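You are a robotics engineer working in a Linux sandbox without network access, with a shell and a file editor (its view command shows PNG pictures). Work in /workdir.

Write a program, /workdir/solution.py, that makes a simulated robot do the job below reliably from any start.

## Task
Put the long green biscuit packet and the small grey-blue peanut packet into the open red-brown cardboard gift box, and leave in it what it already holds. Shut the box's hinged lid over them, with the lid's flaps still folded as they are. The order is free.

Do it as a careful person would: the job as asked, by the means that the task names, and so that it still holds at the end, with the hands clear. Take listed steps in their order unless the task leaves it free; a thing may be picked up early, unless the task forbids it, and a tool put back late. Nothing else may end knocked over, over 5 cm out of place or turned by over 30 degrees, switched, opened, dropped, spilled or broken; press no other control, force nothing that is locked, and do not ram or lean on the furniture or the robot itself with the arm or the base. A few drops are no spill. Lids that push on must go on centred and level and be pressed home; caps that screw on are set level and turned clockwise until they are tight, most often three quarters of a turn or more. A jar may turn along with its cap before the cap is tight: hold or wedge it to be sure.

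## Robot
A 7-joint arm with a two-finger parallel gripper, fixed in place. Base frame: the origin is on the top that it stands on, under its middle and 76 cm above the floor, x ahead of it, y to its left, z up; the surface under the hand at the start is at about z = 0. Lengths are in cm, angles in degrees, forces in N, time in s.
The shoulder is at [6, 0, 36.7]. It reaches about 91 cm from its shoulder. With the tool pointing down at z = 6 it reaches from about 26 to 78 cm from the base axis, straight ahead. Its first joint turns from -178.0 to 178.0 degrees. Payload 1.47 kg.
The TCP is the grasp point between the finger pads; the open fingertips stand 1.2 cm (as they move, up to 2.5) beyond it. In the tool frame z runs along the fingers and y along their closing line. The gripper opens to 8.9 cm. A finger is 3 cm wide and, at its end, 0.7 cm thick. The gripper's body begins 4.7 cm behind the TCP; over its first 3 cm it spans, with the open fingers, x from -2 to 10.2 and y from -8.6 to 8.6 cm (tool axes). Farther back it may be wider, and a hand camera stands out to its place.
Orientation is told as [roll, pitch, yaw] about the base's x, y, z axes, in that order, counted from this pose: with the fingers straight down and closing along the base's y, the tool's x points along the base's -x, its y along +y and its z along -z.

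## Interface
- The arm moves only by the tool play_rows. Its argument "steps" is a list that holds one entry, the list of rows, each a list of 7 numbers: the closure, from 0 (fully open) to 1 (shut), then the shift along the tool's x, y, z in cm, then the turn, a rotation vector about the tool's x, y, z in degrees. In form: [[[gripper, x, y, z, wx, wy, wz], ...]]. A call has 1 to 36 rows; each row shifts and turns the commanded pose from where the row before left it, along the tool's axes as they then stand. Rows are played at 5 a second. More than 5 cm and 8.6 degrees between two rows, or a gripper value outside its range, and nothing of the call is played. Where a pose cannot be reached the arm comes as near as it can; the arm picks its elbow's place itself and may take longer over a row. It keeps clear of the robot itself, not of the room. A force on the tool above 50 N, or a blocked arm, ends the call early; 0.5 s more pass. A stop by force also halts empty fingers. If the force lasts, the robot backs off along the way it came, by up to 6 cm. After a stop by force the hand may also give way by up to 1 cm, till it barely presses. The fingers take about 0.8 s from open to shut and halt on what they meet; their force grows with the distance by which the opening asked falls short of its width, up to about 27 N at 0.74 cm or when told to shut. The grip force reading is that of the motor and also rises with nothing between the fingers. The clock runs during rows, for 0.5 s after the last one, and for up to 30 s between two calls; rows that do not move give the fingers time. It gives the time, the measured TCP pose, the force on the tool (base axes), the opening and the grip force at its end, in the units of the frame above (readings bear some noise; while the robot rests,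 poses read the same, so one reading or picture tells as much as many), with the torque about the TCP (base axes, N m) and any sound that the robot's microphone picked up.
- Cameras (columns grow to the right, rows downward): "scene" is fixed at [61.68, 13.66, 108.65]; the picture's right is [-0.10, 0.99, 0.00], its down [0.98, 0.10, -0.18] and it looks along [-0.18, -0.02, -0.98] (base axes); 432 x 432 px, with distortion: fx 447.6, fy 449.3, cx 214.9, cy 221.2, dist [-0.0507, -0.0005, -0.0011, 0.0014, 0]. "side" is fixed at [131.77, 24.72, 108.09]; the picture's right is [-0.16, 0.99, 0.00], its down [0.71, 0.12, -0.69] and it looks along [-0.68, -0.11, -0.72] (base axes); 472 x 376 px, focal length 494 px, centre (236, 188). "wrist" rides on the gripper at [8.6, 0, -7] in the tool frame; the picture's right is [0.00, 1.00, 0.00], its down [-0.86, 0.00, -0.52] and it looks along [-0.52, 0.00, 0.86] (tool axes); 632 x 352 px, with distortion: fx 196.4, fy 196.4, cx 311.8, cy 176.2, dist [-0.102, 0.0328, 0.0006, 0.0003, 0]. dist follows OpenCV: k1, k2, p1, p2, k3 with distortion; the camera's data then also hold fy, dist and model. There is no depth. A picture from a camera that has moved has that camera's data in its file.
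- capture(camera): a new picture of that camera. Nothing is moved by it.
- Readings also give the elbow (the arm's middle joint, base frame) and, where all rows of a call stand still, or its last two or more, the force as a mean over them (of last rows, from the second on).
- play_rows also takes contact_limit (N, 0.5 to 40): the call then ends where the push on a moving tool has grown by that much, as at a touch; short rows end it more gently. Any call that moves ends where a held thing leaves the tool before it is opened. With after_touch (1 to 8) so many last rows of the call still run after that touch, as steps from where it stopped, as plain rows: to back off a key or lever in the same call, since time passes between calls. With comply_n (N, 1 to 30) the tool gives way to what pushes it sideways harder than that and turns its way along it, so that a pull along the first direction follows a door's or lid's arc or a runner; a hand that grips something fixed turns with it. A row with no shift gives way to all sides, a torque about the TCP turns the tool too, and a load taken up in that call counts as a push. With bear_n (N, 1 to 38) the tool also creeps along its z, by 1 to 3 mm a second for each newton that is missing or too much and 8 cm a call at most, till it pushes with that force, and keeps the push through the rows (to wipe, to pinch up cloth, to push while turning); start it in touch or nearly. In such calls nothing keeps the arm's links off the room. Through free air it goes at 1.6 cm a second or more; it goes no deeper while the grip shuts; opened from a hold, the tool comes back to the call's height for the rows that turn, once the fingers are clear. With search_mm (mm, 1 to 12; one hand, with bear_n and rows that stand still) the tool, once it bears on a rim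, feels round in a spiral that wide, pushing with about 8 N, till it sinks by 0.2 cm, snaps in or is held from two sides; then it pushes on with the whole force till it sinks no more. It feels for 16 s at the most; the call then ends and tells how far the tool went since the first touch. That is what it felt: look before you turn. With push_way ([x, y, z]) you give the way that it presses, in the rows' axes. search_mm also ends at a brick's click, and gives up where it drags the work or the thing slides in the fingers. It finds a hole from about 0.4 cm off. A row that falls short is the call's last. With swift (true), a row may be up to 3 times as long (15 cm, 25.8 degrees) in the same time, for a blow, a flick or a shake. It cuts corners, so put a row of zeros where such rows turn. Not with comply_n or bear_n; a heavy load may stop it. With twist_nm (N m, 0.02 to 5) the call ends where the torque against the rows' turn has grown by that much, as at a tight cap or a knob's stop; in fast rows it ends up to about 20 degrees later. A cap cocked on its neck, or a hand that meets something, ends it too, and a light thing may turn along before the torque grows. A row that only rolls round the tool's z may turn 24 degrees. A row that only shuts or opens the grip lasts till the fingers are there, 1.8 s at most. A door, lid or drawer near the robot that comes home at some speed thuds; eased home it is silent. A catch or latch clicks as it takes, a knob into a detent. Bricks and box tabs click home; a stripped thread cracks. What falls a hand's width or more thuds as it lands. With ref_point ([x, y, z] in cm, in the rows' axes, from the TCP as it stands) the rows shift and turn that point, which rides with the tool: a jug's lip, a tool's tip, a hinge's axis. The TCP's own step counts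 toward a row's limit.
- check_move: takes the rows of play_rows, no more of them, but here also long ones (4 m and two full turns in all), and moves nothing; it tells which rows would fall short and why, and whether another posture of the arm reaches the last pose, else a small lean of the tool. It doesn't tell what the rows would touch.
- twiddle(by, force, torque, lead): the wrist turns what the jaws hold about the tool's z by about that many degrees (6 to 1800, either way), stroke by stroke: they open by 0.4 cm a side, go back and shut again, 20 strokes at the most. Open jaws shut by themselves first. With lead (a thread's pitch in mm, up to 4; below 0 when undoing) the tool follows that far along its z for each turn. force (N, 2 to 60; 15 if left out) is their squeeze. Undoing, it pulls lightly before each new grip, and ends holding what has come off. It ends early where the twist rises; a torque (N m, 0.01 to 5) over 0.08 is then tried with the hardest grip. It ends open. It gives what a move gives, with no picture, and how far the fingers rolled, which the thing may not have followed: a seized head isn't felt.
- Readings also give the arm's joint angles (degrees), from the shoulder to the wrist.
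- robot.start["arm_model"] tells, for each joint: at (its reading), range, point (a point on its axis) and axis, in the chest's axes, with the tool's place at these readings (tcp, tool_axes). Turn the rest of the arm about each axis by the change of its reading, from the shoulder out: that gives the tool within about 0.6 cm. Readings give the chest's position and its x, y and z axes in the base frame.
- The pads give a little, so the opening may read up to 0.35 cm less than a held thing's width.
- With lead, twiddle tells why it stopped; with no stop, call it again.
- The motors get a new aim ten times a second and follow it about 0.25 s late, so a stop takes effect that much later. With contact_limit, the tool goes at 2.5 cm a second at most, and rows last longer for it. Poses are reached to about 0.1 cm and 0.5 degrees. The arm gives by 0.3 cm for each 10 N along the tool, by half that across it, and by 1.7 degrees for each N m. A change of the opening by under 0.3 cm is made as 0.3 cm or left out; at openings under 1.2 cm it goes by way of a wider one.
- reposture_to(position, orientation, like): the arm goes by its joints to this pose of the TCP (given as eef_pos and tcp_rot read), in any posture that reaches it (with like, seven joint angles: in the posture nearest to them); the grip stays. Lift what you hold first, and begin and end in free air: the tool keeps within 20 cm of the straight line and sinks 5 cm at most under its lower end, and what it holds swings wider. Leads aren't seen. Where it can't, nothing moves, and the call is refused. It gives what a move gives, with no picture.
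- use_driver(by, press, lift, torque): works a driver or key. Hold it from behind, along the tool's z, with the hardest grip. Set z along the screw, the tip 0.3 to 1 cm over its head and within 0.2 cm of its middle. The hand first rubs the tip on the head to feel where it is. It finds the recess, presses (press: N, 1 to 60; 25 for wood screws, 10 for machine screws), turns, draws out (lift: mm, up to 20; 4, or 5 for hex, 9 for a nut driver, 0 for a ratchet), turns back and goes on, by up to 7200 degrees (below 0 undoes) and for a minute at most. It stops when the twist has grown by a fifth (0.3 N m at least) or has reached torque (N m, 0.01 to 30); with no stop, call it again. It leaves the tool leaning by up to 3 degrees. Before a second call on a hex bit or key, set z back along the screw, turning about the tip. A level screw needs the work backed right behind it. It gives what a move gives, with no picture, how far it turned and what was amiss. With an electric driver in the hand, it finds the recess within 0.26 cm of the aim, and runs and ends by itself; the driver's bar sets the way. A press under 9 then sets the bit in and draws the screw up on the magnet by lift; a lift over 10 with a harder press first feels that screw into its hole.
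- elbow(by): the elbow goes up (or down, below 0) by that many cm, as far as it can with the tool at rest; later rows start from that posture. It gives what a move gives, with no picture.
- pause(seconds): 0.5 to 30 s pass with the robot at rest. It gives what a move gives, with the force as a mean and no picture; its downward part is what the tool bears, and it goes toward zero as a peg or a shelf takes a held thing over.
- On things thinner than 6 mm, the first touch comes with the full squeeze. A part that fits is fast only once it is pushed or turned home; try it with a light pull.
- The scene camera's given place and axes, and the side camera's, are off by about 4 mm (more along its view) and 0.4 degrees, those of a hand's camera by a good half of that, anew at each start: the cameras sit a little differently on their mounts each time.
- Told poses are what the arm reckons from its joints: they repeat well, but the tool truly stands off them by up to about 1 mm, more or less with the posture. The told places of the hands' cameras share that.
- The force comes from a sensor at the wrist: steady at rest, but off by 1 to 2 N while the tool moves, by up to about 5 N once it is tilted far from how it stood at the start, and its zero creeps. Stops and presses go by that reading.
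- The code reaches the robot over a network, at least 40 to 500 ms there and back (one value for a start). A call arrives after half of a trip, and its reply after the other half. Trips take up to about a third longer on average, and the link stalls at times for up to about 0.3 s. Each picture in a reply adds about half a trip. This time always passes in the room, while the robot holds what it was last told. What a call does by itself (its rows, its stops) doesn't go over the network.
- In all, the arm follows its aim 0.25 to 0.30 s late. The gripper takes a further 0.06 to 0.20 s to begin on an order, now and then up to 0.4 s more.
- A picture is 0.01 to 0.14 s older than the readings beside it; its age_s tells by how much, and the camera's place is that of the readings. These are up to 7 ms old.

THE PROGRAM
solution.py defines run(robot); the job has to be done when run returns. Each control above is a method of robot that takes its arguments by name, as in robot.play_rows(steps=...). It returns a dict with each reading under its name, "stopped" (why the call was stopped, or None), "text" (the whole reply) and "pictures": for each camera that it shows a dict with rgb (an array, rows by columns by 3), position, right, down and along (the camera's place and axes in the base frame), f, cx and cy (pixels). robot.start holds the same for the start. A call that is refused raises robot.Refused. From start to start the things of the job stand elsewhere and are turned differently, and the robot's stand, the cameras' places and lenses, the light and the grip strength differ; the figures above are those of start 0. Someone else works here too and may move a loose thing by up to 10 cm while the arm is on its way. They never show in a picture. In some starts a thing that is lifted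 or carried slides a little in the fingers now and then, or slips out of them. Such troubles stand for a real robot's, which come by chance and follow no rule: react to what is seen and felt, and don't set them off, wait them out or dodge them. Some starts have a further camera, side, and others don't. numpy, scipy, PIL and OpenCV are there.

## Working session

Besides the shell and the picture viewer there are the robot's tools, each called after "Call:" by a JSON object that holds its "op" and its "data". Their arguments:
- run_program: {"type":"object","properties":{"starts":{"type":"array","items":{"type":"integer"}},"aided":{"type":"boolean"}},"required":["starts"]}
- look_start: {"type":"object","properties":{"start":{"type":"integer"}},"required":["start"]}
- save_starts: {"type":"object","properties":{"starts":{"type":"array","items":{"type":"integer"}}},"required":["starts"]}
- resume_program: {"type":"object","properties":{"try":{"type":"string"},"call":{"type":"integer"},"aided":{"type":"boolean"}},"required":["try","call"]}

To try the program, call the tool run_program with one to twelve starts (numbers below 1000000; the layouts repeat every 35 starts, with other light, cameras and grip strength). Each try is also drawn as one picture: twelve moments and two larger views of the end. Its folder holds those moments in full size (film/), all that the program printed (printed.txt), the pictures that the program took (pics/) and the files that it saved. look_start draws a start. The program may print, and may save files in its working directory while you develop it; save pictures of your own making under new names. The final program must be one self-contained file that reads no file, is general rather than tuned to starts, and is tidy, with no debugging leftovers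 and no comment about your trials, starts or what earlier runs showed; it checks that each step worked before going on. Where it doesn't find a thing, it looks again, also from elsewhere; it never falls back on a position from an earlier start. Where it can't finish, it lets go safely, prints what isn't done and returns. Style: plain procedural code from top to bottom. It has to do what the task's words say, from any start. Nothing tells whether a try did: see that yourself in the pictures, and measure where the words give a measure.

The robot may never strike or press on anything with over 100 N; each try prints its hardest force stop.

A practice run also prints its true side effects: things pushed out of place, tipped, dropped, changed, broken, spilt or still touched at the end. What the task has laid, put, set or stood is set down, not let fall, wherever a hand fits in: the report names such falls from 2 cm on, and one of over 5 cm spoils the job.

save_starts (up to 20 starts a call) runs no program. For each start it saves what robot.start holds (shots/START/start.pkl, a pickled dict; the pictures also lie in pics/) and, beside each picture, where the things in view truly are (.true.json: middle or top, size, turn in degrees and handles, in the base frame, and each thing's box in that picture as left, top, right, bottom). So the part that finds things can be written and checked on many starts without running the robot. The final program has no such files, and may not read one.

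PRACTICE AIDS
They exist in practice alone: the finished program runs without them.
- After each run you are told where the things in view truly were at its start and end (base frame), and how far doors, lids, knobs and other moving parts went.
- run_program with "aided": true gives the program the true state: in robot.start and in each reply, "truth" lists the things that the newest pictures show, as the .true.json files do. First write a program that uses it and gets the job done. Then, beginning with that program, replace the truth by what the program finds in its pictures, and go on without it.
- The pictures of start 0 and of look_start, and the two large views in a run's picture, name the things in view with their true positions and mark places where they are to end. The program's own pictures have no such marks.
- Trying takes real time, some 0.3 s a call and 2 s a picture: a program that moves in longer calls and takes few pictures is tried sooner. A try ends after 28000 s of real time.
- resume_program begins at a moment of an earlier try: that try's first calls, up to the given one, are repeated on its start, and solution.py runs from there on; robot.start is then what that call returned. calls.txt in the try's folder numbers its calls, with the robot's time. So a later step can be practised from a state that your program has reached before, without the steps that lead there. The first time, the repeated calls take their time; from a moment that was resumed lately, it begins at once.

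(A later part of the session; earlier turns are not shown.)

```bash
cd /workdir && cat dev/p2_vision.py
```

```text
# ---------------------------------------------------------------- pictures

def colour_features(rgb):
    """Log brightness, log red over green and log blue over green."""
    log = np.log(rgb.astype(np.float32) + 4.0)
    return np.stack([log.mean(-1), log[..., 0] - log[..., 1], log[..., 2] - log[..., 1]], -1)


def ramp(value, zero, one):
    return np.clip((value - zero) / (one - zero), 0.0, 1.0)


def make_view(picture, centres, radii, on_hand):
    """A picture without distortion and colour cast; the balls that cover the robot are masked out."""
    height, width = picture["rgb"].shape[:2]
    lens = np.array([[picture["f"], 0, picture["cx"]], [0, picture.get("fy", picture["f"]), picture["cy"]], [0, 0, 1]])
    maps = cv2.initUndistortRectifyMap(lens, np.array(picture.get("dist", [0.0] * 5), float), None, lens,
                                       (width, height), cv2.CV_32FC1)
    rgb = cv2.remap(np.ascontiguousarray(picture["rgb"]), *maps, cv2.INTER_LINEAR).astype(np.float32)
    view = dict(lens=lens, eye=np.array(picture["position"], float),
                axes=np.array([picture["right"], picture["down"], picture["along"]], float))
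    valid = (maps[0] > 1) & (maps[0] < width - 2) & (maps[1] > 1) & (maps[1] < height - 2)
    if on_hand:
        valid[int(picture["cy"] + 0.69 * picture["f"]):] = False
    rays = unit(pixel_rays(view, np.stack(np.meshgrid(np.arange(width), np.arange(height)), -1))).astype(np.float32)
    for offset, radius in zip((centres - view["eye"]).astype(np.float32), radii):
        if np.linalg.norm(offset) > radius + 2.5:
            valid &= rays @ offset < np.sqrt(offset @ offset - radius ** 2)
    soft = colour_features(cv2.GaussianBlur(rgb, (0, 0), 5))
    cloth = valid & (soft[..., 2] - soft[..., 1] > 0.18) & (soft[..., 2] > 0.09) & (soft[..., 0] < 5.0)
    colour = colour_features(cv2.GaussianBlur(rgb, (0, 0), 0.6))
    if cloth.mean() > 0.02:
        colour += np.float32(CLOTH) - np.median(soft[cloth], 0)
    hue = np.degrees(np.arctan2(colour[..., 2], colour[..., 1]))
    strong = ramp(np.hypot(colour[..., 1], colour[..., 2]), 0.08, 0.22)
    red = strong * ramp(hue, -49, -37) * ramp(hue, 6, -4) * ramp(colour[..., 1], 1.1, 0.85)
    tan = strong * ramp(hue, -37, -49) * ramp(hue, -88, -76)
    view.update(valid=valid.astype(np.float32), colour=colour, cloth=cloth.astype(np.float32),
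                card=np.stack([red * valid, tan * valid, valid], -1).astype(np.float32))
    return view


def pixel_rays(view, pixels):
    lens = view["lens"]
    flat = (pixels - lens[:2, 2]) / lens.diagonal()[:2]
    return flat @ view["axes"][:2] + view["axes"][2]


def pixels_of(view, points):
    seen = (points - view["eye"]) @ (view["lens"] @ view["axes"]).T
    return np.where(seen[..., 2:] > 1.0, seen[..., :2] / np.maximum(seen[..., 2:], 1.0), -9.0).astype(np.float32)


def on_level(view, pixels, z):
    rays = pixel_rays(view, pixels)
    return view["eye"] + rays * ((z - view["eye"][2]) / rays[..., 2])[..., None]


def sample(view, layer, points):
    """A layer of a view at a two-dimensional array of points; zero outside the picture."""
    return cv2.remap(view[layer], pixels_of(view, points), None, cv2.INTER_LINEAR)


def level_grid(centre, half, step):
    span = np.arange(-half, half + step / 2, step)
    return np.stack([*np.meshgrid(span, span), np.zeros((len(span), len(span)))], -1) + centre


def corrected(view, error):
    """A view of the hand's camera with the error of its mount (shift, then turn) taken out."""
    return dict(view, eye=view["eye"] + error[:3] @ view["axes"],
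                axes=Rotation.from_rotvec(error[3:], degrees=True).as_matrix() @ view["axes"])


def mount_error(views, centre):
    """The error of the hand camera's mount that makes the table cloth agree between its views."""
    grid, pairs = level_grid([centre[0], centre[1], 0.0], 36.0, 0.18), []
    flat = [np.clip(sample(view, "colour", grid)[..., 0] * 70 - 170, 0, 255).astype(np.uint8) for view in views]
    for i, j in itertools.combinations(range(len(views)), 2):
        shared = (sample(views[i], "cloth", grid) * sample(views[j], "cloth", grid) > 0.9).astype(np.uint8)
        first = cv2.goodFeaturesToTrack(flat[i], 300, 0.02, 10, mask=cv2.erode(shared, np.ones((21, 21))))
        if first is None:
            continue
        second, found, _ = cv2.calcOpticalFlowPyrLK(flat[i], flat[j], first, None, winSize=(25, 25), maxLevel=1)
        good = (found[:, 0] == 1) & (np.linalg.norm(second - first, axis=2)[:, 0] < 10)
        spots = [grid[0, 0] + 0.18 * np.c_[cells[good, 0], np.zeros(good.sum())] for cells in (first, second)]
        pairs.append((views[i], pixels_of(views[i], spots[0]), views[j], pixels_of(views[j], spots[1])))
    if sum(len(pair[1]) for pair in pairs) < 30:
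        return np.zeros(6)

    def mismatch(error):
        gaps = [on_level(corrected(a, error), pa, 0.0) - on_level(corrected(b, error), pb, 0.0) for a, pa, b, pb in pairs]
        return np.r_[np.vstack(gaps)[:, :2].ravel(), 0.3 * error]

    return optimize.least_squares(mismatch, np.zeros(6), loss="soft_l1", f_scale=0.08).x


def raised_points(first, second):
    """Points that stand above the table, from two views of the hand's camera taken side by side."""
    def local(image):
        return cv2.blur(image, (9, 9))

    height, width = first["valid"].shape
    pixels = np.stack(np.meshgrid(np.arange(0, width, 2), np.arange(0, height, 2)), -1)
    here, valid = first["colour"][::2, ::2, 0].copy(), first["valid"][::2, ::2].copy()
    spread = local(here * here) - local(here) ** 2
    levels = np.r_[-76.0, -20.0, -0.7, 0.0, 0.7, 1.5, np.arange(2.5, 19.0, 0.75)]
    matches = []
    for z in levels:
        points = on_level(first, pixels, z)
        there = sample(second, "colour", points)[..., 0]
        match = (local(here * there) - local(here) * local(there)) / np.sqrt(
            (spread + 5e-4) * (local(there * there) - local(there) ** 2 + 5e-4))
        matches.append(np.where(local(valid * sample(second, "valid", points)) > 0.99, match, np.nan))
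    matches = np.array(matches)
    low = np.nan_to_num(matches[levels < 2], nan=1.0).max(0)
    matches = np.nan_to_num(matches, nan=-1.0)
    z = levels[matches.argmax(0)].astype(np.float32)
    sure = (matches.max(0) > np.maximum(0.8, low + 0.2)) & (pixel_rays(first, pixels)[..., 2] < -0.3)
    sure &= (ndimage.maximum_filter(z, 3) - ndimage.minimum_filter(z, 3)) < 2.0
    sure = ndimage.binary_opening(sure, np.ones((3, 3)))
    return on_level(first, pixels[sure], z[sure])


# ---------------------------------------------------------------- finding the box

def card_sights(views, box, step):
    """For each view: the points of the card that it sees, their areas, and which show the red outside."""
    panels, sights = box_panels(box[3]), []
    points, areas = panel_points(panels, step)
    for view in views:
        eye = to_frame(box, view["eye"])
        facing = (areas * unit(eye - points)).sum(1)
        lit = (points[:, 2] > WAFER_TOP + 0.5) & (points[:, 0] < BOX_X + 0.05)
        seen = ~hidden_by(panels, points, eye) & ((facing > 0) | lit)
        sights.append((view, points[seen], np.abs(facing[seen]), facing[seen] > 0))
    return sights


def card_agreement(sights, boxes):
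    """For each box: the area with the expected colour less that without, and the area in view."""
    rotations, origins = turn("z", boxes[:, 2:3]), boxes[:, :3] * [1, 1, 0]
    score, total = np.zeros(len(boxes)), np.zeros(len(boxes))
    for view, points, areas, outside in sights:
        red, tan, valid = np.moveaxis(sample(view, "card", placed(points, origins, rotations)), -1, 0)
        weights = areas * np.where(outside, 1.0, 0.4)
        score += (np.where(outside, 2 * red - 0.5 * tan, 2 * tan - 0.5 * red) - valid) @ weights
        total += valid @ weights
    return score, total


def fit_box(views, box, steps=(1.2, 0.6, 0.3, 0.15, 0.07)):
    """The box that fits the views best near a guess, and how well it fits (up to 1)."""
    box, moves = np.array(box, float), combos([0, -1, 1], [0, -1, 1], [0, -5, 5], [0])
    for step in steps:
        sights = card_sights(views, box, max(0.35, step))
        for _ in range(8):
            score, total = card_agreement(sights, box + step * moves)
            best = score.argmax()
            box += step * moves[best]
            if best == 0:
                break
    return box, score[best] / max(total[best], 120.0)


def fit_box_and_lid(views, guess):
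    """The same, but with the lid at another angle if that fits clearly better."""
    box, fit = fit_box(views, guess)
    if fit > 0.86:
        return box, fit
    others = [fit_box(views, np.r_[box[:3], lid], (1.2, 0.6, 0.3, 0.15)) for lid in np.arange(40.0, 125.0, 4.0)]
    other = max(others, key=lambda other: other[1])
    return other if other[1] > fit + 0.06 else (box, fit)


def fit_lid(views, box, angles):
    """The box with that one of the lid angles which fits the views best."""
    boxes = [np.r_[box[:3], angle] for angle in angles]
    return max(boxes, key=lambda b: card_agreement(card_sights(views, b, 0.35), b[None])[0][0])


def find_boxes(views, lid):
    """Places where the views may show the box, the likeliest first, each with its fit."""
    guesses, shifts = [], combos([-4.5, -1.5, 1.5, 4.5], [-4.5, -1.5, 1.5, 4.5], [0], [0])
    for x, y in combos(np.arange(-30, 100, 12), np.arange(-96, 97, 12)):
        around = block_points([x - 13, y - 13, 2], [x + 13, y + 13, 20], 2.5)[None]
        if not 18 < np.hypot(x - 6, y) < 98 or sum(sample(v, "card", around)[..., 0].mean() for v in views) < 0.04:
            continue
        for yaw in range(0, 360, 20):
            boxes = np.array([x, y, yaw, lid]) + shifts
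            score = card_agreement(card_sights(views, np.array([x, y, yaw, lid]), 2.5), boxes)[0]
            guesses.append((score.max(), boxes[score.argmax()]))
    guesses.sort(key=lambda guess: -guess[0])
    fits = [fit_box(views, box, (1.6, 0.8, 0.4)) for _, box in guesses[:12]]
    return sorted(fits, key=lambda fit: -fit[1])


# ---------------------------------------------------------------- finding a packet

def packet_pattern(name, yaw, step, rim):
    """A drawing of a packet on the cloth seen from above, and the part that counts: up to rim beyond its edge."""
    packet = PACKETS[name]
    x, y, _ = np.moveaxis(level_grid([0, 0, 0], step * np.ceil(7.2 / step), step) @ turn("z", yaw), -1, 0)
    edge = np.maximum(np.abs(x) - packet["size"][0] / 2 + 0.2, np.abs(y) - packet["size"][1] / 2 + 0.1)
    layers = [(edge, packet["ground"])]
    for shape, cx, cy, rx, ry, colour in packet["print"]:
        bar = np.maximum(np.abs(x - cx) - rx, np.abs(y - cy) - ry)
        layers.append((bar if shape == "bar" else (np.hypot((x - cx) / rx, (y - cy) / ry) - 1) * rx, colour))
    rgb = np.zeros(x.shape + (3,)) + [62, 72, 89]
    for outside, colour in layers:
        rgb += ramp(outside, 0.25, -0.25)[..., None] * (colour - rgb)
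    return colour_features(rgb), (edge < rim).astype(np.float32)


def packet_likeness(view, name, grid, step, yaws, rim=1.0):
    """How like the packet each place of a level grid looks (up to 1), for each of the yaws."""
    def summed(image, kernel):
        return cv2.filter2D(image, -1, kernel, borderType=cv2.BORDER_CONSTANT)

    weights, cloth = np.float32([0.4, 1.0, 1.0]), np.float32(CLOTH)
    seen = (sample(view, "colour", grid) - cloth) * weights * (sample(view, "valid", grid) > 0.9)[..., None]
    seen = cv2.GaussianBlur(seen, (0, 0), 0.25 / step)
    layers, power, maps = cv2.split(seen), (seen ** 2).sum(-1), []
    for yaw in yaws:
        pattern, part = packet_pattern(name, yaw, step, rim)
        part /= part.sum()
        pattern = (pattern - cloth) * weights
        mean = (pattern * part[..., None]).sum((0, 1))
        pattern -= mean
        means = [summed(layer, part) for layer in layers]
        shared = sum(summed(layer, pattern[..., k] * part) for k, layer in enumerate(layers))
        spread = summed(power, part) - sum(m * m for m in means) + ((pattern ** 2).sum(-1) * part).sum()
        tint = (means[1] - mean[1]) ** 2 + (means[2] - mean[2]) ** 2
        maps.append(2 * shared / (spread + tint))
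    return np.array(maps)


def find_packets(views, name):
    """Places (x, y, yaw, z) where the views may show the packet, the likeliest first."""
    step, yaws = 0.6, np.arange(0, 360, 20)
    grid = level_grid([10.0, 0.0, 1.3], 93.0, step)[:, 80:]
    maps = np.sort([ndimage.maximum_filter(packet_likeness(view, name, grid, step, yaws), (1, 3, 3))
                    * (0.7 + 0.3 * ramp(cv2.blur(sample(view, "cloth", grid), (31, 31)), 0.1, 0.45))
                    for view in views], 0)
    likeness = 0.7 * maps[-1] + 0.3 * np.maximum(maps[-2:][0], 0)
    best = likeness.max(0) * (np.hypot(grid[..., 0] - 6, grid[..., 1]) < 96)
    found = []
    for _ in range(4):
        cell = np.unravel_index(best.argmax(), best.shape)
        found.append((np.array([*grid[cell][:2], yaws[likeness[(slice(None), *cell)].argmax()], 1.3]), best[cell]))
        best[np.linalg.norm(grid - grid[cell], axis=-1) < 6] = 0
    return found


def right_colour(view, name, packet):
    """Whether the packet's ground has the colour asked for: others of its make differ only in that."""
    ends = combos(np.linspace(-0.38, 0.38, 9), [-0.45, -0.42, 0.42, 0.45], [1]) * [*PACKETS[name]["size"], packet[3]]
    return np.median(sample(view, "colour", from_frame(packet, ends)[None])[0, :, 1]) < PACKETS[name]["redness"]


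def fit_packet(views, name, centre, radius, heights, rim=1.0, yaws=np.arange(0, 360, 10)):
    """The packet (x, y, yaw, z) that fits close views best around a place, and its likeness."""
    def best_fit(middle, half, step, yaws, z):
        grid = level_grid([middle[0], middle[1], z], half + 7.5, step)
        likeness = np.mean([packet_likeness(view, name, grid, step, yaws, rim) for view in views], 0)
        likeness *= np.linalg.norm(grid[..., :2] - middle[:2], axis=-1) <= half
        k, *cell = np.unravel_index(likeness.argmax(), likeness.shape)
        return np.array([*grid[tuple(cell)][:2], yaws[k], z]), likeness.max()

    rough = max((best_fit(centre, radius, 0.4, yaws, z) for z in heights), key=lambda fit: fit[1])[0]
    return best_fit(rough, 1.0, 0.15, rough[2] + np.arange(-10, 11, 2), rough[3])


def follow_held(first, now, held):
    """The points of a held packet after it has slid and swung in the fingers between two views
    (all in the tool's frame), and how well its print then agrees between the two (up to 1)."""
    def detail(view):
        colour = cv2.GaussianBlur(view["colour"], (0, 0), 2.0)
        colour -= cv2.GaussianBlur(colour, (0, 0), 14.0)
        return dict(view, colour=np.tanh(colour * np.float32([1.0, 6.0, 6.0])))

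    def moved(points, values):
        return placed(points - held[MIDDLE], held[MIDDLE] + values[:, :3], turn("y", values[:, 3:]))

    def cost(values):
        after = sample(now, "colour", moved(face, values)).reshape(len(values), -1)
        match = after @ unit(before) / (np.linalg.norm(after, axis=1) + 0.1)
        return ((values / [10, 6, 8, 150]) ** 2).sum(1) - match

    first, now = detail(first), detail(now)
    across, along = held[12] - held[2], held[9] - held[5]
    spots = combos(np.linspace(-0.25, 0.25, 15), np.linspace(-0.22, 0.35, 29))
    face = spots @ [across, along * np.sign(along[0])] + held[MIDDLE] - np.outer(1.2 - 4.3 * spots[:, 1] ** 2, UP)
    face = face[sample(first, "valid", face[None])[0] > 0.9]
    before = sample(first, "colour", face[None]).ravel()
    values, least = search(cost, [(-2.5, 2.5), (-0.8, 0.8), (-0.8, 1.6), (-30, 30)], 250)
    return moved(held, values[None])[0], -least
```

```bash
cd /workdir && cat dev/p3_plan.py
```

```text
# ---------------------------------------------------------------- planning
# A plan is the set of values with the least strain; one with more than STRAIN_LIMIT is not carried out.

def strain(value, fine, limit):
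    """Zero while the value is fine, one at its limit, and steeply more beyond."""
    excess = np.maximum((value - fine) / (limit - fine), 0.0)
    return excess ** 2 + 20.0 * np.maximum(excess - 1.0, 0.0)


def box_field(lid):
    paper = block_points([-8.6, -6.5, 0.5], [PAPER_EDGE, 6.5, PAPER_TOP], 0.2)
    wafer = block_points([-8.6, -6.5, PAPER_TOP], [WAFER_EDGE, 6.5, WAFER_TOP], 0.2)
    card = panel_points(box_panels(lid), 0.15)[0]
    return distance_field(np.vstack([card, paper, wafer]), [-15, -13, 0], [16, 21, 26], 0.2)


def room_field(points):
    columns = np.vstack([points * [1, 1, share] for share in np.linspace(0.1, 1, 10)] + [[[6, 0, 0]]])
    return distance_field(columns, [-40, -105, 0], [110, 105, 36], 1.0)


def free_room(job, points):
    """The distance of points to the box and to the other things that have been seen."""
    if job["box"] is None:
        return points[..., 2]
    return np.minimum(distance_at(job["card"], to_frame(job["box"], points)), distance_at(job["room"], points))


def crowding(job, positions, rotations, gap, room_to_box):
    """The strain of poses at which the hand comes near other things, the robot's stand or the box."""
    centres, radii = hand_balls(gap)
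    centres = placed(centres, positions, rotations)
    total = strain((distance_at(job["room"], centres) - radii).min(1), 3.0, 0.8)
    total += strain((stand_distance(centres) - radii).min(1), 2.2, 0.5)
    if room_to_box:
        to_box = (distance_at(job["card"], to_frame(job["box"], centres)) - radii).min(1)
        total += strain(to_box, room_to_box, 0.2 * room_to_box)
    return total


def posture_strain(job, *path):
    """The strain of the arm's postures along a path of poses, each given for many plans at once."""
    joints, worst = None, 0.0
    for positions, rotations in path:
        joints, miss = inverse(job["arm"], positions, rotations, joints)
        room = np.minimum(joints - JOINT_LOW, JOINT_HIGH - joints).min(1)
        bends = 0.3 * (strain(room, 10.0, 0.0) + strain(joints[:, 1], -30.0, -70.0)
                       + strain(np.abs(joints[:, 2]), 10.0, 80.0) + ramp(joints[:, 5], 25.0, 5.0))
        links, radii = link_balls(job["arm"], joints)
        low = strain((links[..., 2] - radii).min(1), 16.0, 8.0) + strain((free_room(job, links) - radii).min(1), 6.0, 2.0)
        worst = np.maximum(worst, strain(np.minimum(miss, 0.9 + 0.1 * miss), 0.05, 0.4) + bends + low)
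    return worst


def lean_of(rotations):
    return np.degrees(np.arccos(np.clip(-rotations[:, 2, 2], -1, 1)))


def at_cruise(positions):
    return positions * [1, 1, 0] + CRUISE * UP


def plan_look(job, target, heading, spread, slant=0.0):
    """A pose at cruising height from which the hand's camera sees a target, heading about as given and
    looking back at about that slant. With a packet in the fingers, the target is kept to one side of it."""
    best_sight = unit(np.array([-0.4, 0.0 if job["held"] is None else 0.75, 1.0]))
    best_line = turn("yz", [slant, heading]) @ UP

    def poses(values):
        return at_cruise(values[:, :3]), tool_rotation(*values[:, 2:].T)

    def cost(values):
        positions, rotations = poses(values)
        line = unit(positions + rotations @ CAMERA - target)
        sight = -(line[:, None] @ rotations)[:, 0]
        aside = np.degrees(np.arccos(np.c_[sight[:, 0], np.abs(sight[:, 1]), sight[:, 2]] @ best_sight))
        passed = target + np.arange(5.0, 21.0, 2.0)[:, None, None] * line / line[:, 2:]
        blocked = ramp(np.minimum(free_room(job, passed), stand_distance(passed)), 6.0, 0.0).max(0)
        sideways = STEREO_BASE * rotations[:, :, 1] * [1, 1, 0]
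        return (strain(aside, 0.0, 30.0) + strain(np.degrees(np.arccos(line @ best_line)), 0.0, 40.0)
                + strain(lean_of(rotations), 0.0, 70.0) + 0.3 * ((values[:, 2] - heading) / spread) ** 2
                + strain(stand_distance(positions), 16.0, 10.0) + (0.0 if slant else 2.0 * blocked)
                + posture_strain(job, (positions, rotations), (positions + sideways, rotations)))

    ranges = [(target[0] - 32, target[0] + 32), (target[1] - 32, target[1] + 32),
              (heading - spread, heading + spread), (-25, 35), (-20, 20)]
    positions, rotations = poses(search(cost, ranges, 150)[0][None])
    return positions[0], rotations[0]


def astride(packet, rotations, gap):
    """The tool's positions with the fingers at an opening astride a packet, their tips just clear of what it
    lies on. Pitched fingers hold by their lower corners, so these are brought toward the packet's middle."""
    positions = ([packet[0], packet[1], 0.0] - (fingertip(gap) - 0.7) * rotations[:, :, 2]
                 + 2.0 * rotations[:, 2, :1] * rotations[:, :, 0])
    positions[:, 2] = packet[3] - PACKET_FACE + 0.2 + np.abs(rotations[:, 2]) @ [1.5, gap / 2 + 0.7, fingertip(gap)]
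    return positions


def grasp_poses(name, packet, values):
    """For rows of (turn from the packet's length, pitch, roll, slant of the way out): the tool's
    rotation, its position once it holds the packet, and the shift to cruising height."""
    rotations = tool_rotation(packet[2] + 90.0 + values[:, 0], values[:, 1], values[:, 2])
    positions = astride(packet, rotations, PACKETS[name]["hold"])
    way = UP - values[:, 3:] * rotations[:, :, 2] * [1, 1, 0]
    return rotations, positions, way * (CRUISE - positions[:, 2:])


def held_points(name, packet, values, rotations, positions):
    """A grid of points in the packet's middle plane, in the tool's frame once it is grasped."""
    grid = PACKET_GRID * [*PACKETS[name]["size"], 0]
    middle = np.tile([packet[0], packet[1], packet[3] - PACKET_FACE + 1.0], (len(values), 1))
    return (placed(grid, middle, turn("z", packet[2] + values[:, :1])) - positions[:, None]) @ rotations


def grasp_strain(job, name, packet, values, shift=0.0):
    """The strain of grasps of a packet, as it lies or after it has been shifted."""
    rotations, positions, way = grasp_poses(name, packet, values)
    gap = PACKETS[name]["size"][0] + APPROACH
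    lowest = astride(packet, rotations, gap) + shift
    crowd = np.max([crowding(job, lowest + share * way, rotations, gap, 2.0) for share in (0.0, 0.12, 0.3, 0.5)], 0)
    outline = from_frame(packet, PACKET_GRID * [*PACKETS[name]["size"], 0])
    lifted = outline[:, None, None] + shift + np.array([0.35, 0.5, 0.65])[:, None, None] * way
    crowd += strain(distance_at(job["card"], to_frame(job["box"], lifted)).min((0, 1)), 2.5, 0.5)
    return (crowd + posture_strain(job, (lowest, rotations), (positions + shift + way, rotations))
            + strain(np.abs(wrap(values[:, 0], 180.0)), 0.0, 15.0) + strain(values[:, 1], 0.0, 28.0)
            + strain(values[:, 1], 0.0, -25.0) + strain(np.abs(values[:, 2]), 0.0, 6.0) + 0.2 * values[:, 3] ** 2)


def place_poses(job, held, values):
    """For rows of (the packet's middle, heading, pitch, roll) in the box's frame: the tool's poses."""
    rotations = tool_rotation(job["box"][2] + values[:, 3], values[:, 4], values[:, 5])
    return from_frame(job["box"], values[:, :3]) - (rotations @ held[:, MIDDLE, :, None])[..., 0], rotations


def support_height(job, points):
    """The height of what lies in the box under points of its frame."""
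    height = 0.1 + 1.4 * ramp(points[..., 0], PAPER_EDGE + 0.5, PAPER_EDGE - 1.0)
    height += 1.7 * ramp(points[..., 0], WAFER_EDGE + 0.5, WAFER_EDGE - 0.5)
    for name, packet in job["packed"].items():
        edge = (np.abs(to_frame(packet, points)[..., :2]) - np.array(PACKETS[name]["size"]) / 2).max(-1)
        height = np.maximum(height, (packet[3] + 0.8) * ramp(edge, 0.5, -0.5))
    return height


def place_strain(job, name, held, values):
    positions, rotations = place_poses(job, held, values)
    points = to_frame(job["box"], placed(held, positions, rotations))
    under = support_height(job, points)
    free = points[..., 2] - under - np.prod(1.0 - 1.6 * PACKET_GRID ** 2, 1)
    fall = points[:, MIDDLE, 2] - 1.0 - under.mean(1)
    spokes = points[:, CORNERS] - points[:, MIDDLE, None]
    tilt = np.degrees(np.arccos(np.minimum(np.abs(unit(np.cross(spokes[:, 0], spokes[:, 1]))[:, 2]), 1.0)))
    corners = values[:, None, :2] + unit(spokes[..., :2]) * np.linalg.norm(spokes, axis=-1, keepdims=True)
    home, front = (2.0, 5.9) if job["packed"] else (4.0, BOX_Y)
    margin = np.minimum(([8.5, BOX_Y] - corners).min((1, 2)), (corners + [7.5, front]).min((1, 2)))
    hold, release = PACKETS[name]["hold"], PACKETS[name]["size"][0] + RELEASE
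    crowd = np.max([crowding(job, positions + lift * UP, rotations, gap, 0.9 + 0.07 * lift) for lift, gap
                    in ((0, hold), (0, release), (2, release), (4, release), (7, release), (11, release))], 0)
    return (crowd + posture_strain(job, (positions, rotations), (at_cruise(positions), rotations))
            + strain(margin, 1.3, 0.2) + strain(free.min(1), 0.1, -0.7) + 2.0 * strain(fall, 0.0, 3.0)
            + strain(tilt, 0.0, 42.0) + strain(lean_of(rotations), 0.0, 70.0)
            + 0.1 * (values[:, 0] - home) ** 2 + 0.8 * under.mean(1))


def place_ranges(heading):
    return [(-2.0, 5.5), (-2.0, 2.0), (1.0, 7.0), (heading - 50.0, heading + 50.0), (-40.0, 45.0), (-35.0, 35.0)]


def least_strain(cost, choices, enough):
    """The best plan over several sets of ranges; the later ones are searched only while none is good enough."""
    plans = []
    for ranges in choices:
        if len(plans) < 2 or min(plan[1] for plan in plans) > enough:
            plans.append(search(cost, ranges))
    return min(plans, key=lambda plan: plan[1])


def plan_transfer(job, name, packet):
    """The values of the grasp that, with the best way of laying the packet in the box, strains least."""
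    def cost(values):
        grasps = values[:, :4]
        held = held_points(name, packet, grasps, *grasp_poses(name, packet, grasps)[:2])
        return grasp_strain(job, name, packet, grasps) + place_strain(job, name, held, values[:, 4:])

    return least_strain(cost, [[(flip - 18, flip + 18), (-36, 40), (-9, 9), (0, 1)] + place_ranges(heading)
                               for heading, flip in combos(PLACE_HEADINGS, [0, 180])], 3.0)


def plan_place(job, name, held):
    """The values of the best way to lay the held packet in the box, and their strain."""
    return least_strain(lambda values: place_strain(job, name, held[None], values), map(place_ranges, PLACE_HEADINGS), 0.0)


def plan_drag(job, name, packet, view):
    """The path on which the shut fingers, pressed on a packet, draw it over the cloth to where it is
    easier to grasp; the strain of that path, and the strain of the grasp afterwards."""
    def path(values):
        rotations = tool_rotation(*values[:, 2:5].T)
        first = astride(packet, rotations, 0.0) + 0.55 * UP + np.outer(values[:, 7], length)
        last = first + values[:, :3] * [1, 1, 0]
        back = rotations[:, :, 2] / rotations[:, 2:, 2]
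        return [(positions, rotations) for positions in (
            first + back * (CRUISE - first[:, 2:]), first + 8.0 * back, first + 3.0 * back, first, last,
            last + 4.0 * UP, last + 9.0 * UP, at_cruise(last))]

    def afterwards(values):
        grasps = np.c_[180.0 * values[:, 5].round(), values[:, 6], np.zeros((len(values), 2))]
        return grasp_strain(job, name, packet, grasps, values[:, :3] * [0.8, 0.8, 0])

    def cost(values):
        poses = path(values)
        shift = (poses[4][0] - poses[3][0])[:, None]
        outline = from_frame(packet, PACKET_GRID * [*PACKETS[name]["size"], 0]) + shift
        edge = (np.abs(to_frame(packet, outline)[..., :2]) - np.array(PACKETS[name]["size"]) / 2).max(-1)
        off_cloth = ((1.0 - sample(view, "cloth", outline + 0.3 * shift)) * (edge > 0.0)).mean(1)
        return (np.max([crowding(job, *pose, 0.0, 2.0) for pose in poses[1:-1]], 0)
                + posture_strain(job, poses[3], poses[0], poses[4]) + strain(lean_of(poses[0][1]), 0.0, 50.0)
                + strain(off_cloth, 0.0, 0.1) + strain(free_room(job, outline).min(1), 5.0, 1.0)
                + 0.5 * strain(np.linalg.norm(values[:, :2], axis=1), 5.0, 14.0) + 10.0 * values[:, 7] ** 2)

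    length = turn("z", packet[2])[:, 1] * PACKETS[name]["size"][1]
    values = search(lambda values: cost(values) + np.minimum(afterwards(values), 30.0),
                    [(-12, 12), (-12, 12), (-180, 180), (-45, 45), (-40, 40), (0, 1), (-36, 40), (-0.28, 0.28)], 500)[0][None]
    return [(positions[0], rotations[0]) for positions, rotations in path(values)], cost(values)[0], afterwards(values)[0]


def lid_poses(job, values, lid, clear=0.0):
    """For rows of (x, distance from the hinge, heading, pitch, roll): the poses at which the shut fingers
    rest on the lid's outside at an angle, and how near the rest of the hand then comes to the lid."""
    along, out = lid_axes(lid)
    rotations = tool_rotation(*values[:, 2:].T)
    radius = 11.0 + (values[:, 1] - 11.0) * lid / job["box"][3]
    tips = np.outer(values[:, 0], [1, 0, 0]) + [0, BOX_Y, BOX_TOP + 0.1] + np.outer(radius, along)
    positions = tips - fingertip(0.0) * rotations[:, :, 2]
    centres, radii = hand_balls(0.0)
    finger = centres[:, 2] > fingertip(0.0) - 4.0
    balls = placed(centres, positions, rotations) - [0, BOX_Y, BOX_TOP + 0.1]
    beyond, above = np.maximum(balls @ along - LID_LENGTH, 0.0), balls @ out
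    sunk = np.where(finger & (beyond < radii + 0.1), np.sqrt(np.maximum(radii ** 2 - beyond ** 2, 0)) - above, -9).max(1)
    above += sunk[:, None]
    near = (np.hypot(beyond, np.maximum(np.abs(above + 1.3) - 1.3, 0.0)) - radii)[:, ~finger].min(1)
    return from_frame(job["box"], positions + np.outer(sunk + clear, out)), turn("z", job["box"][2]) @ rotations, near


def plan_lid(job):
    """The values of the best way to push the lid shut, and their strain."""
    def cost(values):
        start, rotations, _ = lid_poses(job, values, job["box"][3], LID_CLEAR)
        crowd = np.max([crowding(job, start + lift * UP, rotations, 0.0, 1.0) for lift in (0.0, 2.0, 5.0)], 0)
        path = [(at_cruise(start), rotations), (start, rotations)]
        for lid in job["box"][3] * np.array([1.0, 0.75, 0.5, 0.25, 0.0]):
            positions, _, near = lid_poses(job, values, lid)
            crowd = np.maximum(crowd, strain(near, 1.2, 0.1) + crowding(job, positions, rotations, 0.0, None))
        path.append((positions, rotations))
        return (crowd + posture_strain(job, *path) + strain(lean_of(rotations), 0.0, 70.0)
                + strain(np.abs(values[:, 0]), 0.0, 12.0) + strain(np.abs(values[:, 1] - 11.0), 0.0, 4.0)
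                + 0.1 * np.cos(np.radians(values[:, 2])) ** 2)

    return search(cost, [(-6, 6), (9.5, 13.0), (-180, 180), (-60, 60), (-50, 50)])
```

```bash
cd /workdir && cat dev/p4_job.py; cat dev/debug.py
```

```text
# ---------------------------------------------------------------- moving and looking

def measured_pose(reply):
    return np.array(reply["eef_pos"], float), turn("xyz", reply["tcp_rot"]) @ TOOL_DOWN


def rows_through(job, poses, step, gaps=None):
    """Rows that take the commanded pose through the poses, each at its opening, and one that stands still."""
    (position, rotation), rows = job["pose"], []
    for (goal, goal_rotation), gap in zip(poses, itertools.repeat(job["gap"]) if gaps is None else gaps):
        closure, shift = float(np.clip(1.0 - gap / FULL_GAP, 0, 1)), goal - position
        twist = Rotation.from_matrix(rotation.T @ goal_rotation).as_rotvec(degrees=True)
        count = int(max(np.linalg.norm(shift) / step, np.linalg.norm(twist) / (2.0 * step))) + 1
        for _ in range(count):
            rows.append([closure, *(shift @ rotation / count).tolist(), *(twist / count).tolist()])
            rotation = rotation @ Rotation.from_rotvec(twist / count, degrees=True).as_matrix()
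        position = goal
    return rows + [[closure] + [0.0] * 6]


def arrived(job, reply, pose):
    """Notes where the arm is after a call and tells whether it came to the pose."""
    position, rotation = measured_pose(reply)
    there = (not reply["stopped"] and np.linalg.norm(position - pose[0]) < 1.2
             and Rotation.from_matrix(rotation.T @ pose[1]).magnitude() < np.radians(4.0))
    job.update(reply=reply, pose=pose if there else (position, rotation))
    return there


def move(job, poses, step=4.0, gaps=None, **limits):
    """Takes the tool along straight lines through the poses; tells whether it got to the last."""
    rows = rows_through(job, poses, step, gaps)
    if gaps is not None:
        job["gap"] = gaps[-1]
    for first in range(0, len(rows), 36):
        reply = job["robot"].play_rows(steps=[rows[first:first + 36]], **limits)
        if reply["stopped"]:
            break
    return arrived(job, reply, poses[-1])


def in_reach(job, poses):
    rows = rows_through(job, poses, 30.0)[:-1]
    return "would fall short" not in job["robot"].check_move(steps=[rows])


def set_gap(job, gap):
    move(job, [job["pose"]], gaps=[gap])


def rise(job):
    position, rotation = job["pose"]
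    return position[2] > CRUISE - 1.0 or move(job, [(at_cruise(position), rotation)])


def joints_for(job, pose):
    return inverse(job["arm"], pose[0][None], pose[1][None])[0][0]


def swing_to(job, pose):
    """Goes by the joints, from cruising height, to a pose at cruising height, with the elbow up."""
    rise(job)
    if job["pose"][0][2] < CRUISE - 3.0:
        return False
    orientation = Rotation.from_matrix(pose[1] @ TOOL_DOWN).as_euler("xyz", degrees=True)
    try:
        reply = job["robot"].reposture_to(position=pose[0].tolist(), orientation=orientation.tolist(),
                                          like=joints_for(job, pose).tolist())
    except job["robot"].Refused:
        return False
    return arrived(job, reply, pose)


def carry_to(job, pose, then):
    """Carries a held packet to a pose from which the pose then is in reach: in a straight line,
    bent round the robot's column where it must be, or else by the joints."""
    rise(job)
    shares = np.linspace(0, 1, 9)[1:-1, None]
    joints = np.array(job["reply"]["joint angles"])
    rotations = forward(job["arm"], joints + shares * (joints_for(job, pose) - joints))[1]
    spokes = [position[:2] - job["arm"]["point"][0, :2] for position in (job["pose"][0], pose[0])]
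    line = spokes[0] + shares * (spokes[1] - spokes[0])
    least = np.interp(shares, [0, 0.25, 0.75, 1], [np.hypot(*spokes[0]), 28.0, 28.0, np.hypot(*spokes[1])]).clip(0, 28)
    line = unit(line) * np.maximum(np.linalg.norm(line, axis=1, keepdims=True), least) + job["arm"]["point"][0, :2]
    path = [(np.r_[point, CRUISE], rotation) for point, rotation in zip(line, rotations)] + [pose]
    return move(job, path) if in_reach(job, path + [then]) else swing_to(job, pose)


def look(job, camera="wrist", hide_held=True):
    picture, reply = job["robot"].capture(camera=camera)["pictures"][camera], job["reply"]
    position, rotation = measured_pose(reply)
    centres, radii = hand_balls(reply["finger_gap"])
    if hide_held and job["held"] is not None:
        centres = np.vstack([centres, 0.8 * job["held"] + 0.2 * job["held"][MIDDLE]])
        radii = np.r_[radii, np.full(len(PACKET_GRID), 1.7)]
    links, link_radii = link_balls(job["arm"], np.array([reply["joint angles"]]))
    view = make_view(picture, np.vstack([centres @ rotation.T + position, links[0]]),
                     np.r_[radii + 0.15, link_radii], camera == "wrist")
    return corrected(view, job["mount"]) if camera == "wrist" else view


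def look_around(job):
    return [look(job, camera) for camera in job["cameras"]]


def look_closely(job, target, heading, spread, slant=0.0):
    """Two views of a target from side by side; what stands up around it is noted as in the way."""
    position, rotation = plan_look(job, target, heading, spread, slant)
    swing_to(job, (position, rotation))
    views = [look(job)]
    if job["held"] is None and move(job, [(position + STEREO_BASE * rotation[:, 1] * [1, 1, 0], rotation)]):
        views.append(look(job))
        job["raised"].append(raised_points(*views))
    return views


def update_room(job):
    """Adds the newly seen raised points, without those of the box, to the things in the way."""
    for points in job["raised"]:
        apart = distance_at(job["card"], to_frame(job["box"], points)) > 2.0
        job["things"] = np.vstack([job["things"], points[apart & (points[:, 2] > 3.5)]])
    job.update(raised=[], room=room_field(job["things"]))


def lookouts(job):
    """Yields views from all cameras: from where the arm is, then from three other places."""
    yield look_around(job)
    for bearing in np.radians([0.0, 50.0, -50.0]):
        target = np.array([6.0 + 45.0 * np.cos(bearing), 45.0 * np.sin(bearing), 0.0])
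        swing_to(job, plan_look(job, target, np.degrees(bearing), 30.0))
        yield look_around(job)


# ---------------------------------------------------------------- where things are

def set_box(job, box):
    change = np.full(4, np.inf) if job["box"] is None else np.abs(wrap(box - job["box"]))
    if change[3] > 1.0:
        job["card"] = box_field(box[3])
    job.update(box=box, confirmed=(change < [0.6, 0.6, 3.0, 1.0]).all())


def inspect_box(job, guess):
    """Looks at a guessed box from two sides; returns the views if the box is there."""
    views = []
    for side in (-110.0, 110.0):
        views += look_closely(job, np.r_[guess[:2], 7.0], bearing_of(guess) + side, 30.0, 30.0)
    if not job["mount"].any():
        job["mount"] = mount_error(views, guess)
        views = [corrected(view, job["mount"]) for view in views]
    box, fit = fit_box_and_lid(views, guess)
    if fit < 0.55:
        job["raised"] = []
        return None
    set_box(job, box)
    update_room(job)
    return views


def locate_box(job):
    """Finds and measures the box; returns the views taken on the way, or None."""
    for overview in lookouts(job):
        for guess, fit in find_boxes(overview, LID_OPEN if job["box"] is None else job["box"][3])[:1]:
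            views = inspect_box(job, guess) if fit > 0.25 else None
            if views:
                return overview + views[::2]
    return None


def box_moved(job):
    """Whether the hand's camera shows that the box is not where it was measured.
    A place that has just been measured twice in a row is not doubted again."""
    if job.pop("confirmed", False):
        return False
    view = look(job)
    score, total = card_agreement(card_sights([view], job["box"], 0.35), job["box"][None])
    if total[0] < 25.0:
        return False
    box, fit = fit_box([view], job["box"])
    gain = (fit * max(total[0], 120.0) - score[0]) / total[0]
    far = np.linalg.norm(box[:2] - job["box"][:2]) > 0.8 or abs(box[2] - job["box"][2]) > 5.0
    return (far and gain > 0.12) or score[0] < 0.0


def locate_packet(job, name, earlier):
    """Finds a packet and measures it from close by; returns (x, y, yaw, z) and the view of it, or None twice."""
    for overview, side in zip(lookouts(job), (0.0, 90.0, -90.0, 0.0)):
        for guess, likeness in find_packets(overview + earlier, name)[:2]:
            if likeness < 0.35:
                continue
            views = look_closely(job, np.r_[guess[:2], PACKET_FACE], bearing_of(guess) + side, 60.0)
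            update_room(job)
            fits = [(*fit_packet([view], name, guess, 14.0, [PACKET_FACE]), view) for view in views]
            packet, likeness, view = max(fits, key=lambda fit: fit[1])
            if likeness > 0.62 and right_colour(view, name, packet):
                return packet, view
        earlier = []
    return None, None


def lies_at(job, name, packet):
    """Whether the hand's camera shows a packet still where it was measured.
    A place that has been measured twice in a row is not doubted again."""
    if job["doubted"] is not None and np.linalg.norm(job["doubted"] - packet[:2]) < 0.8:
        return True
    seen, likeness = fit_packet([look(job)], name, packet, 3.0, [packet[3]], yaws=packet[2] + np.arange(-20, 21, 10))
    there = likeness > 0.42 and np.linalg.norm(seen[:2] - packet[:2]) < 1.2 and abs(wrap(seen[2] - packet[2])) < 13.0
    job["doubted"] = None if there else packet[:2]
    return there


def look_at_box(job, side=0.0):
    """A view from above the box, with the hand turned by about side from its present heading."""
    heading = np.degrees(np.arctan2(job["pose"][1][1, 0], job["pose"][1][0, 0]))
    heading += np.copysign(side, job["reply"]["joint angles"][6])
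    swing_to(job, plan_look(job, np.r_[job["box"][:2], 3.0], heading, 60.0))
    return look(job)


def packet_in_box(job, name):
    """The packet (x, y, yaw, z), if it is seen to lie inside the box from one of two sides."""
    for side in (0.0, 70.0):
        packet, likeness = fit_packet([look_at_box(job, side)], name, job["box"], 6.0, [1.3, 2.3, 3.3, 4.3], -0.7)
        if likeness > 0.5:
            under = to_frame(job["box"], from_frame(packet, PACKET_GRID * [*PACKETS[name]["size"], 0]))
            return np.r_[packet[:3], PACKET_FACE + np.percentile(support_height(job, under), 60)]
    return None


# ---------------------------------------------------------------- the steps of the job

def hand_view(job):
    """A view of the hand's camera in the tool's frame."""
    position, rotation = measured_pose(job["reply"])
    view = look(job, hide_held=False)
    return dict(view, eye=(view["eye"] - position) @ rotation, axes=view["axes"] @ rotation)


def still_held(job, most_slide):
    """Whether the packet is seen in the fingers, slid by no more than that; notes how it lies in them."""
    view = hand_view(job)
    held, match = follow_held(job["last view"], view, job["held"])
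    if match < 0.55 or np.linalg.norm(held[MIDDLE] - job["held"][MIDDLE]) > most_slide:
        return False
    job.update({"held": held, "last view": view})
    return True


def let_go(job, name):
    set_gap(job, PACKETS[name]["size"][0] + RELEASE)
    job["held"] = None


def close_on(job, name, packet, rotation):
    """Lowers the open fingers beside a packet and closes them with their tips skimming what it lies on."""
    gaps = np.linspace(PACKETS[name]["size"][0] + APPROACH, PACKETS[name]["hold"], 10)
    positions = [astride(packet, rotation[None], gap)[0] for gap in gaps]
    move(job, [(positions[0] + 2.5 * UP, rotation)], 1.5)
    if not move(job, [(positions[0], rotation)], 0.35, contact_limit=3.0):
        short = job["pose"][0] - positions[0]
        if np.linalg.norm(short) > 0.8:
            return False
        positions = positions + (short[2] + 0.1) * UP
    return move(job, [(position, rotation) for position in positions], gaps=gaps)


def drag_clear(job, name, packet, view, awkward):
    """Draws a packet that is hard to grasp to a freer place; tells whether that was tried."""
    path, cost, afterwards = plan_drag(job, name, packet, view)
    if cost > min(2.0 + awkward, STRAIN_LIMIT) or afterwards > 0.8 * awkward or not swing_to(job, path[0]):
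        return False
    if move(job, path[1:2], gaps=[0.0]) and lies_at(job, name, packet) and move(job, path[2:3], 1.5):
        if move(job, path[3:5], 0.5, contact_limit=6.0):
            return move(job, path[5:], 2.0)
    move(job, path[2::-1], 2.0)
    return True


def pick_up(job, name, packet, values, from_box):
    """Grasps a packet and lifts it to cruising height; returns the poses by which it came up, or None."""
    (rotation,), (position,), (way,) = grasp_poses(name, packet, values)
    path = [(position + share * way, rotation) for share in (0.0, 0.2, 0.33, 1.0)]
    if not swing_to(job, path[3]):
        return None
    if np.linalg.norm(packet[:2] - job["box"][:2]) < 32.0 and box_moved(job):
        locate_box(job)
        return None
    there = move(job, path[1:2], gaps=[PACKETS[name]["size"][0] + APPROACH])
    if there and (from_box or lies_at(job, name, packet)) and close_on(job, name, packet, rotation):
        job["last view"] = hand_view(job)
        job["held"] = held_points(name, packet, values, rotation[None], job["pose"][0][None])[0]
        if move(job, path[2:3], 1.5) and still_held(job, 1.1):
            move(job, path[3:], 3.0)
            return path
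        put_back(job, name, path[:2])
    move(job, path[1:])
    return None


def put_back(job, name, path):
    move(job, path[:0:-1])
    move(job, path[:1], 0.5, contact_limit=4.0)
    let_go(job, name)


def lay_in_box(job, name):
    """Lays the held packet in the box and lets go of it; tells whether it did."""
    def slid():
        return np.linalg.norm(job["held"] - planned, axis=1).max() > 1.0

    for _ in range(6):
        planned = job["held"]
        values, cost = plan_place(job, name, planned)
        if cost > STRAIN_LIMIT:
            return False
        (position,), (rotation,) = place_poses(job, planned[None], values[None])
        there = carry_to(job, (at_cruise(position), rotation), (position, rotation))
        if not still_held(job, 3.0):
            return False
        if box_moved(job):
            if not locate_box(job):
                return False
        elif there and not slid() and move(job, [(position + 4.0 * UP, rotation)], 2.5):
            if not still_held(job, 2.0):
                return False
            if not slid():
                move(job, [(position, rotation)], 0.5, contact_limit=4.0)
            if job["pose"][0][2] < position[2] + 1.0:
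                let_go(job, name)
                move(job, [(job["pose"][0] + 5.0 * UP, rotation)], 1.2)
                return True
    return False


def pack(job, name, earlier):
    """Puts one packet into the box; tells whether it is seen to lie there.
    One that has slipped out of the fingers into the box is taken up again and laid down, if it can be."""
    inside = None
    for attempt in range(8):
        packet, view = locate_packet(job, name, earlier) if inside is None else (inside, None)
        if packet is None:
            break
        earlier = []
        values, cost = plan_transfer(job, name, packet)
        awkward = grasp_strain(job, name, packet, values[None, :4])[0]
        if inside is None and awkward > 1.2 + 0.5 * attempt and drag_clear(job, name, packet, view, awkward):
            continue
        if cost > STRAIN_LIMIT:
            break
        path = pick_up(job, name, packet, values[None, :4], inside is not None)
        laid = path is not None and lay_in_box(job, name)
        if path is not None and not laid:
            carry_to(job, path[-1], path[0])
            put_back(job, name, path)
            move(job, path[1:])
        if path is not None or inside is not None:
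            inside = packet_in_box(job, name)
        if laid and inside is not None:
            break
    if inside is not None:
        x, y, _ = to_frame(job["box"], [inside[0], inside[1], 0.0])
        job["packed"][name] = np.array([x, y, inside[2] - job["box"][2], inside[3]])
    return inside is not None


def shut_lid(job):
    """Pushes the lid shut from behind with the shut fingers; tells whether it is seen to be shut."""
    for _ in range(3):
        values, cost = plan_lid(job)
        if cost > STRAIN_LIMIT:
            return False

        def pose(lid, clear=0.0):
            (position,), (rotation,), _ = lid_poses(job, values[None], lid, clear)
            return position, rotation

        start, rotation = pose(job["box"][3], LID_CLEAR)
        job["gap"] = 0.0
        if not swing_to(job, (at_cruise(start), rotation)) or box_moved(job):
            if not locate_box(job):
                return False
            continue
        set_gap(job, 0.0)
        if move(job, [(start, rotation)], 1.5):
            arc = [pose(lid) for lid in np.linspace(job["box"][3], 0.0, 16)]
            move(job, arc + [pose(0.0, -0.25)], 1.5, contact_limit=7.0)
        position = job["pose"][0]
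        move(job, [(position + 2.0 * UP, rotation)], 1.0)
        angle = fit_lid([look_at_box(job)], job["box"], np.arange(0.0, 131.0, 2.0))[3]
        if angle <= 4.0:
            return True
        set_box(job, np.r_[job["box"][:3], max(angle + 4.0, 20.0)])
    return False


def run(robot):
    job = dict(robot=robot, arm=arm_chain(robot.start), cameras=list(robot.start["pictures"]), reply=robot.start,
               pose=measured_pose(robot.start), gap=FULL_GAP, mount=np.zeros(6), held=None, box=None,
               raised=[], things=np.zeros((0, 3)), packed={}, doubted=None)
    views = locate_box(job)
    if not views:
        print("Not done: the gift box was not found; nothing is packed and the lid is not shut.")
        return
    missing = [name for name in PACKETS if not pack(job, name, views)]
    if missing:
        print("Not done: the " + " and the ".join(missing) + " could not be put into the box; its lid is left open.")
    elif not shut_lid(job):
        print("Not done: both packets are in the box, but its lid is not shut.")
    else:
        print("Done: both packets are in the box and its lid is shut.")
    rise(job)


# ---- dev only
import time as _time
_T0 = _time.process_time()
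np.set_printoptions(precision=2, suppress=True, linewidth=200)
_clock = [0]
_count = itertools.count()
_LOG = open("log.txt", "w")
def _say(*a):
    print(*a, file=_LOG, flush=True)
def _fmt(x):
    if isinstance(x, dict): return "{}"
    if isinstance(x, np.ndarray): return str(x.round(2)).replace("\n", "") if x.size <= 12 and x.shape != (3, 3) else f"<{len(x)}>"
    if isinstance(x, (list, tuple)): return "(" + " ".join(_fmt(y) for y in x[:4]) + ")"
    if isinstance(x, (float, np.floating)): return f"{x:.2f}"
    return "" if callable(x) else str(x)
def _trace(name):
    f = globals()[name]
    def g(*a, **k):
        t = _time.process_time(); r = f(*a, **k)
        _say(f"{name} {_fmt([x for x in a if not isinstance(x, (dict, list))])} -> {_fmt(r)} [{_time.process_time() - t:.1f}]")
        return r
    globals()[name] = g
for _n in "find_boxes find_packets fit_packet fit_lid fit_box_and_lid mount_error plan_transfer plan_drag plan_place plan_lid in_reach box_moved right_colour packet_in_box inspect_box lay_in_box lies_at".split(): _trace(_n)
_fit_box = fit_box
def fit_box(views, box, steps=None):
    if steps: return _fit_box(views, box, steps)
    r = _fit_box(views, box); a, t = card_agreement(card_sights(views, box, .35), box[None]); _say("fit_box", len(views), _fmt(r), f"before {a[0]:.0f}/{t[0]:.0f} after {r[1] * max(t[0], 120):.0f}"); return r
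_follow = follow_held
def follow_held(a, b, held):
    h, q = _follow(a, b, held); _say("held", _fmt(h[7] - held[7]), f"swing {(h[9] - h[5] - held[9] + held[5])[2]:.1f} q {q:.2f}"); return h, q
_still = still_held
def still_held(job, most):
    r = _still(job, most)
    if not r: print("not held", _clock[0])
    return r
_locate_box = locate_box
def locate_box(job):
    if job["box"] is not None: print("box again", _clock[0])
    return _locate_box(job)
_drag = drag_clear
def drag_clear(job, name, packet, view, awkward):
    _say("awkward", _fmt(awkward)); r = _drag(job, name, packet, view, awkward); print("drag", name, job["reply"]["time_s"], r); return r
_arrived = arrived
def arrived(job, reply, pose):
    ok = _arrived(job, reply, pose); _clock[0] = reply["time_s"]
    _say("   ", reply["time_s"], "at", reply["eef_pos"], reply["tcp_rot"], "gap", reply["finger_gap"], "F", reply["wrist_force"], "J", [round(j) for j in reply["joint angles"]], "" if ok else f"FAILED {_fmt(pose[0])} {reply['stopped']}")
    if not ok and not (job["gap"] == 0 and len(job["packed"]) == 2): print("failed move", reply["time_s"], str(reply["stopped"])[:70])
    return ok
_update_room = update_room
def update_room(job):
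    _update_room(job); np.save("things.npy", job["things"].astype("f2"))
_run = run
def run(robot):
    capture = robot.capture; last = [None]; _seen = {}; _names = [n for n in ("",)]
    def traced(camera):
        reply = capture(camera=camera)
        for t in reply.get("truth", []):
            c = t.get("centre") or t.get("middle")
            if c and "packet" not in t["name"] and "box " not in t["name"] and _names.count(t["name"]) < 2:
                if t["name"] in _seen and np.linalg.norm(np.subtract(c, _seen[t["name"]])) > 1.0: print("MOVED", t["name"], _seen[t["name"]], c, _clock[0])
                _seen[t["name"]] = c
        o = [f"{t['name'][:4]} {t['centre']} {t.get('yaw')} t{t.get('tilt')} {t.get('foot_top_z')}" for t in reply.get("truth", []) if t["name"] in ("biscuit packet", "peanut packet", "gift box")][:3]
        _say("  pic", camera, "#%d" % next(_count), *([] if o == last[0] else o)); last[0] = o
        return reply
    robot.capture = traced
    _run(robot); print("cpu", round(_time.process_time() - _T0))
```

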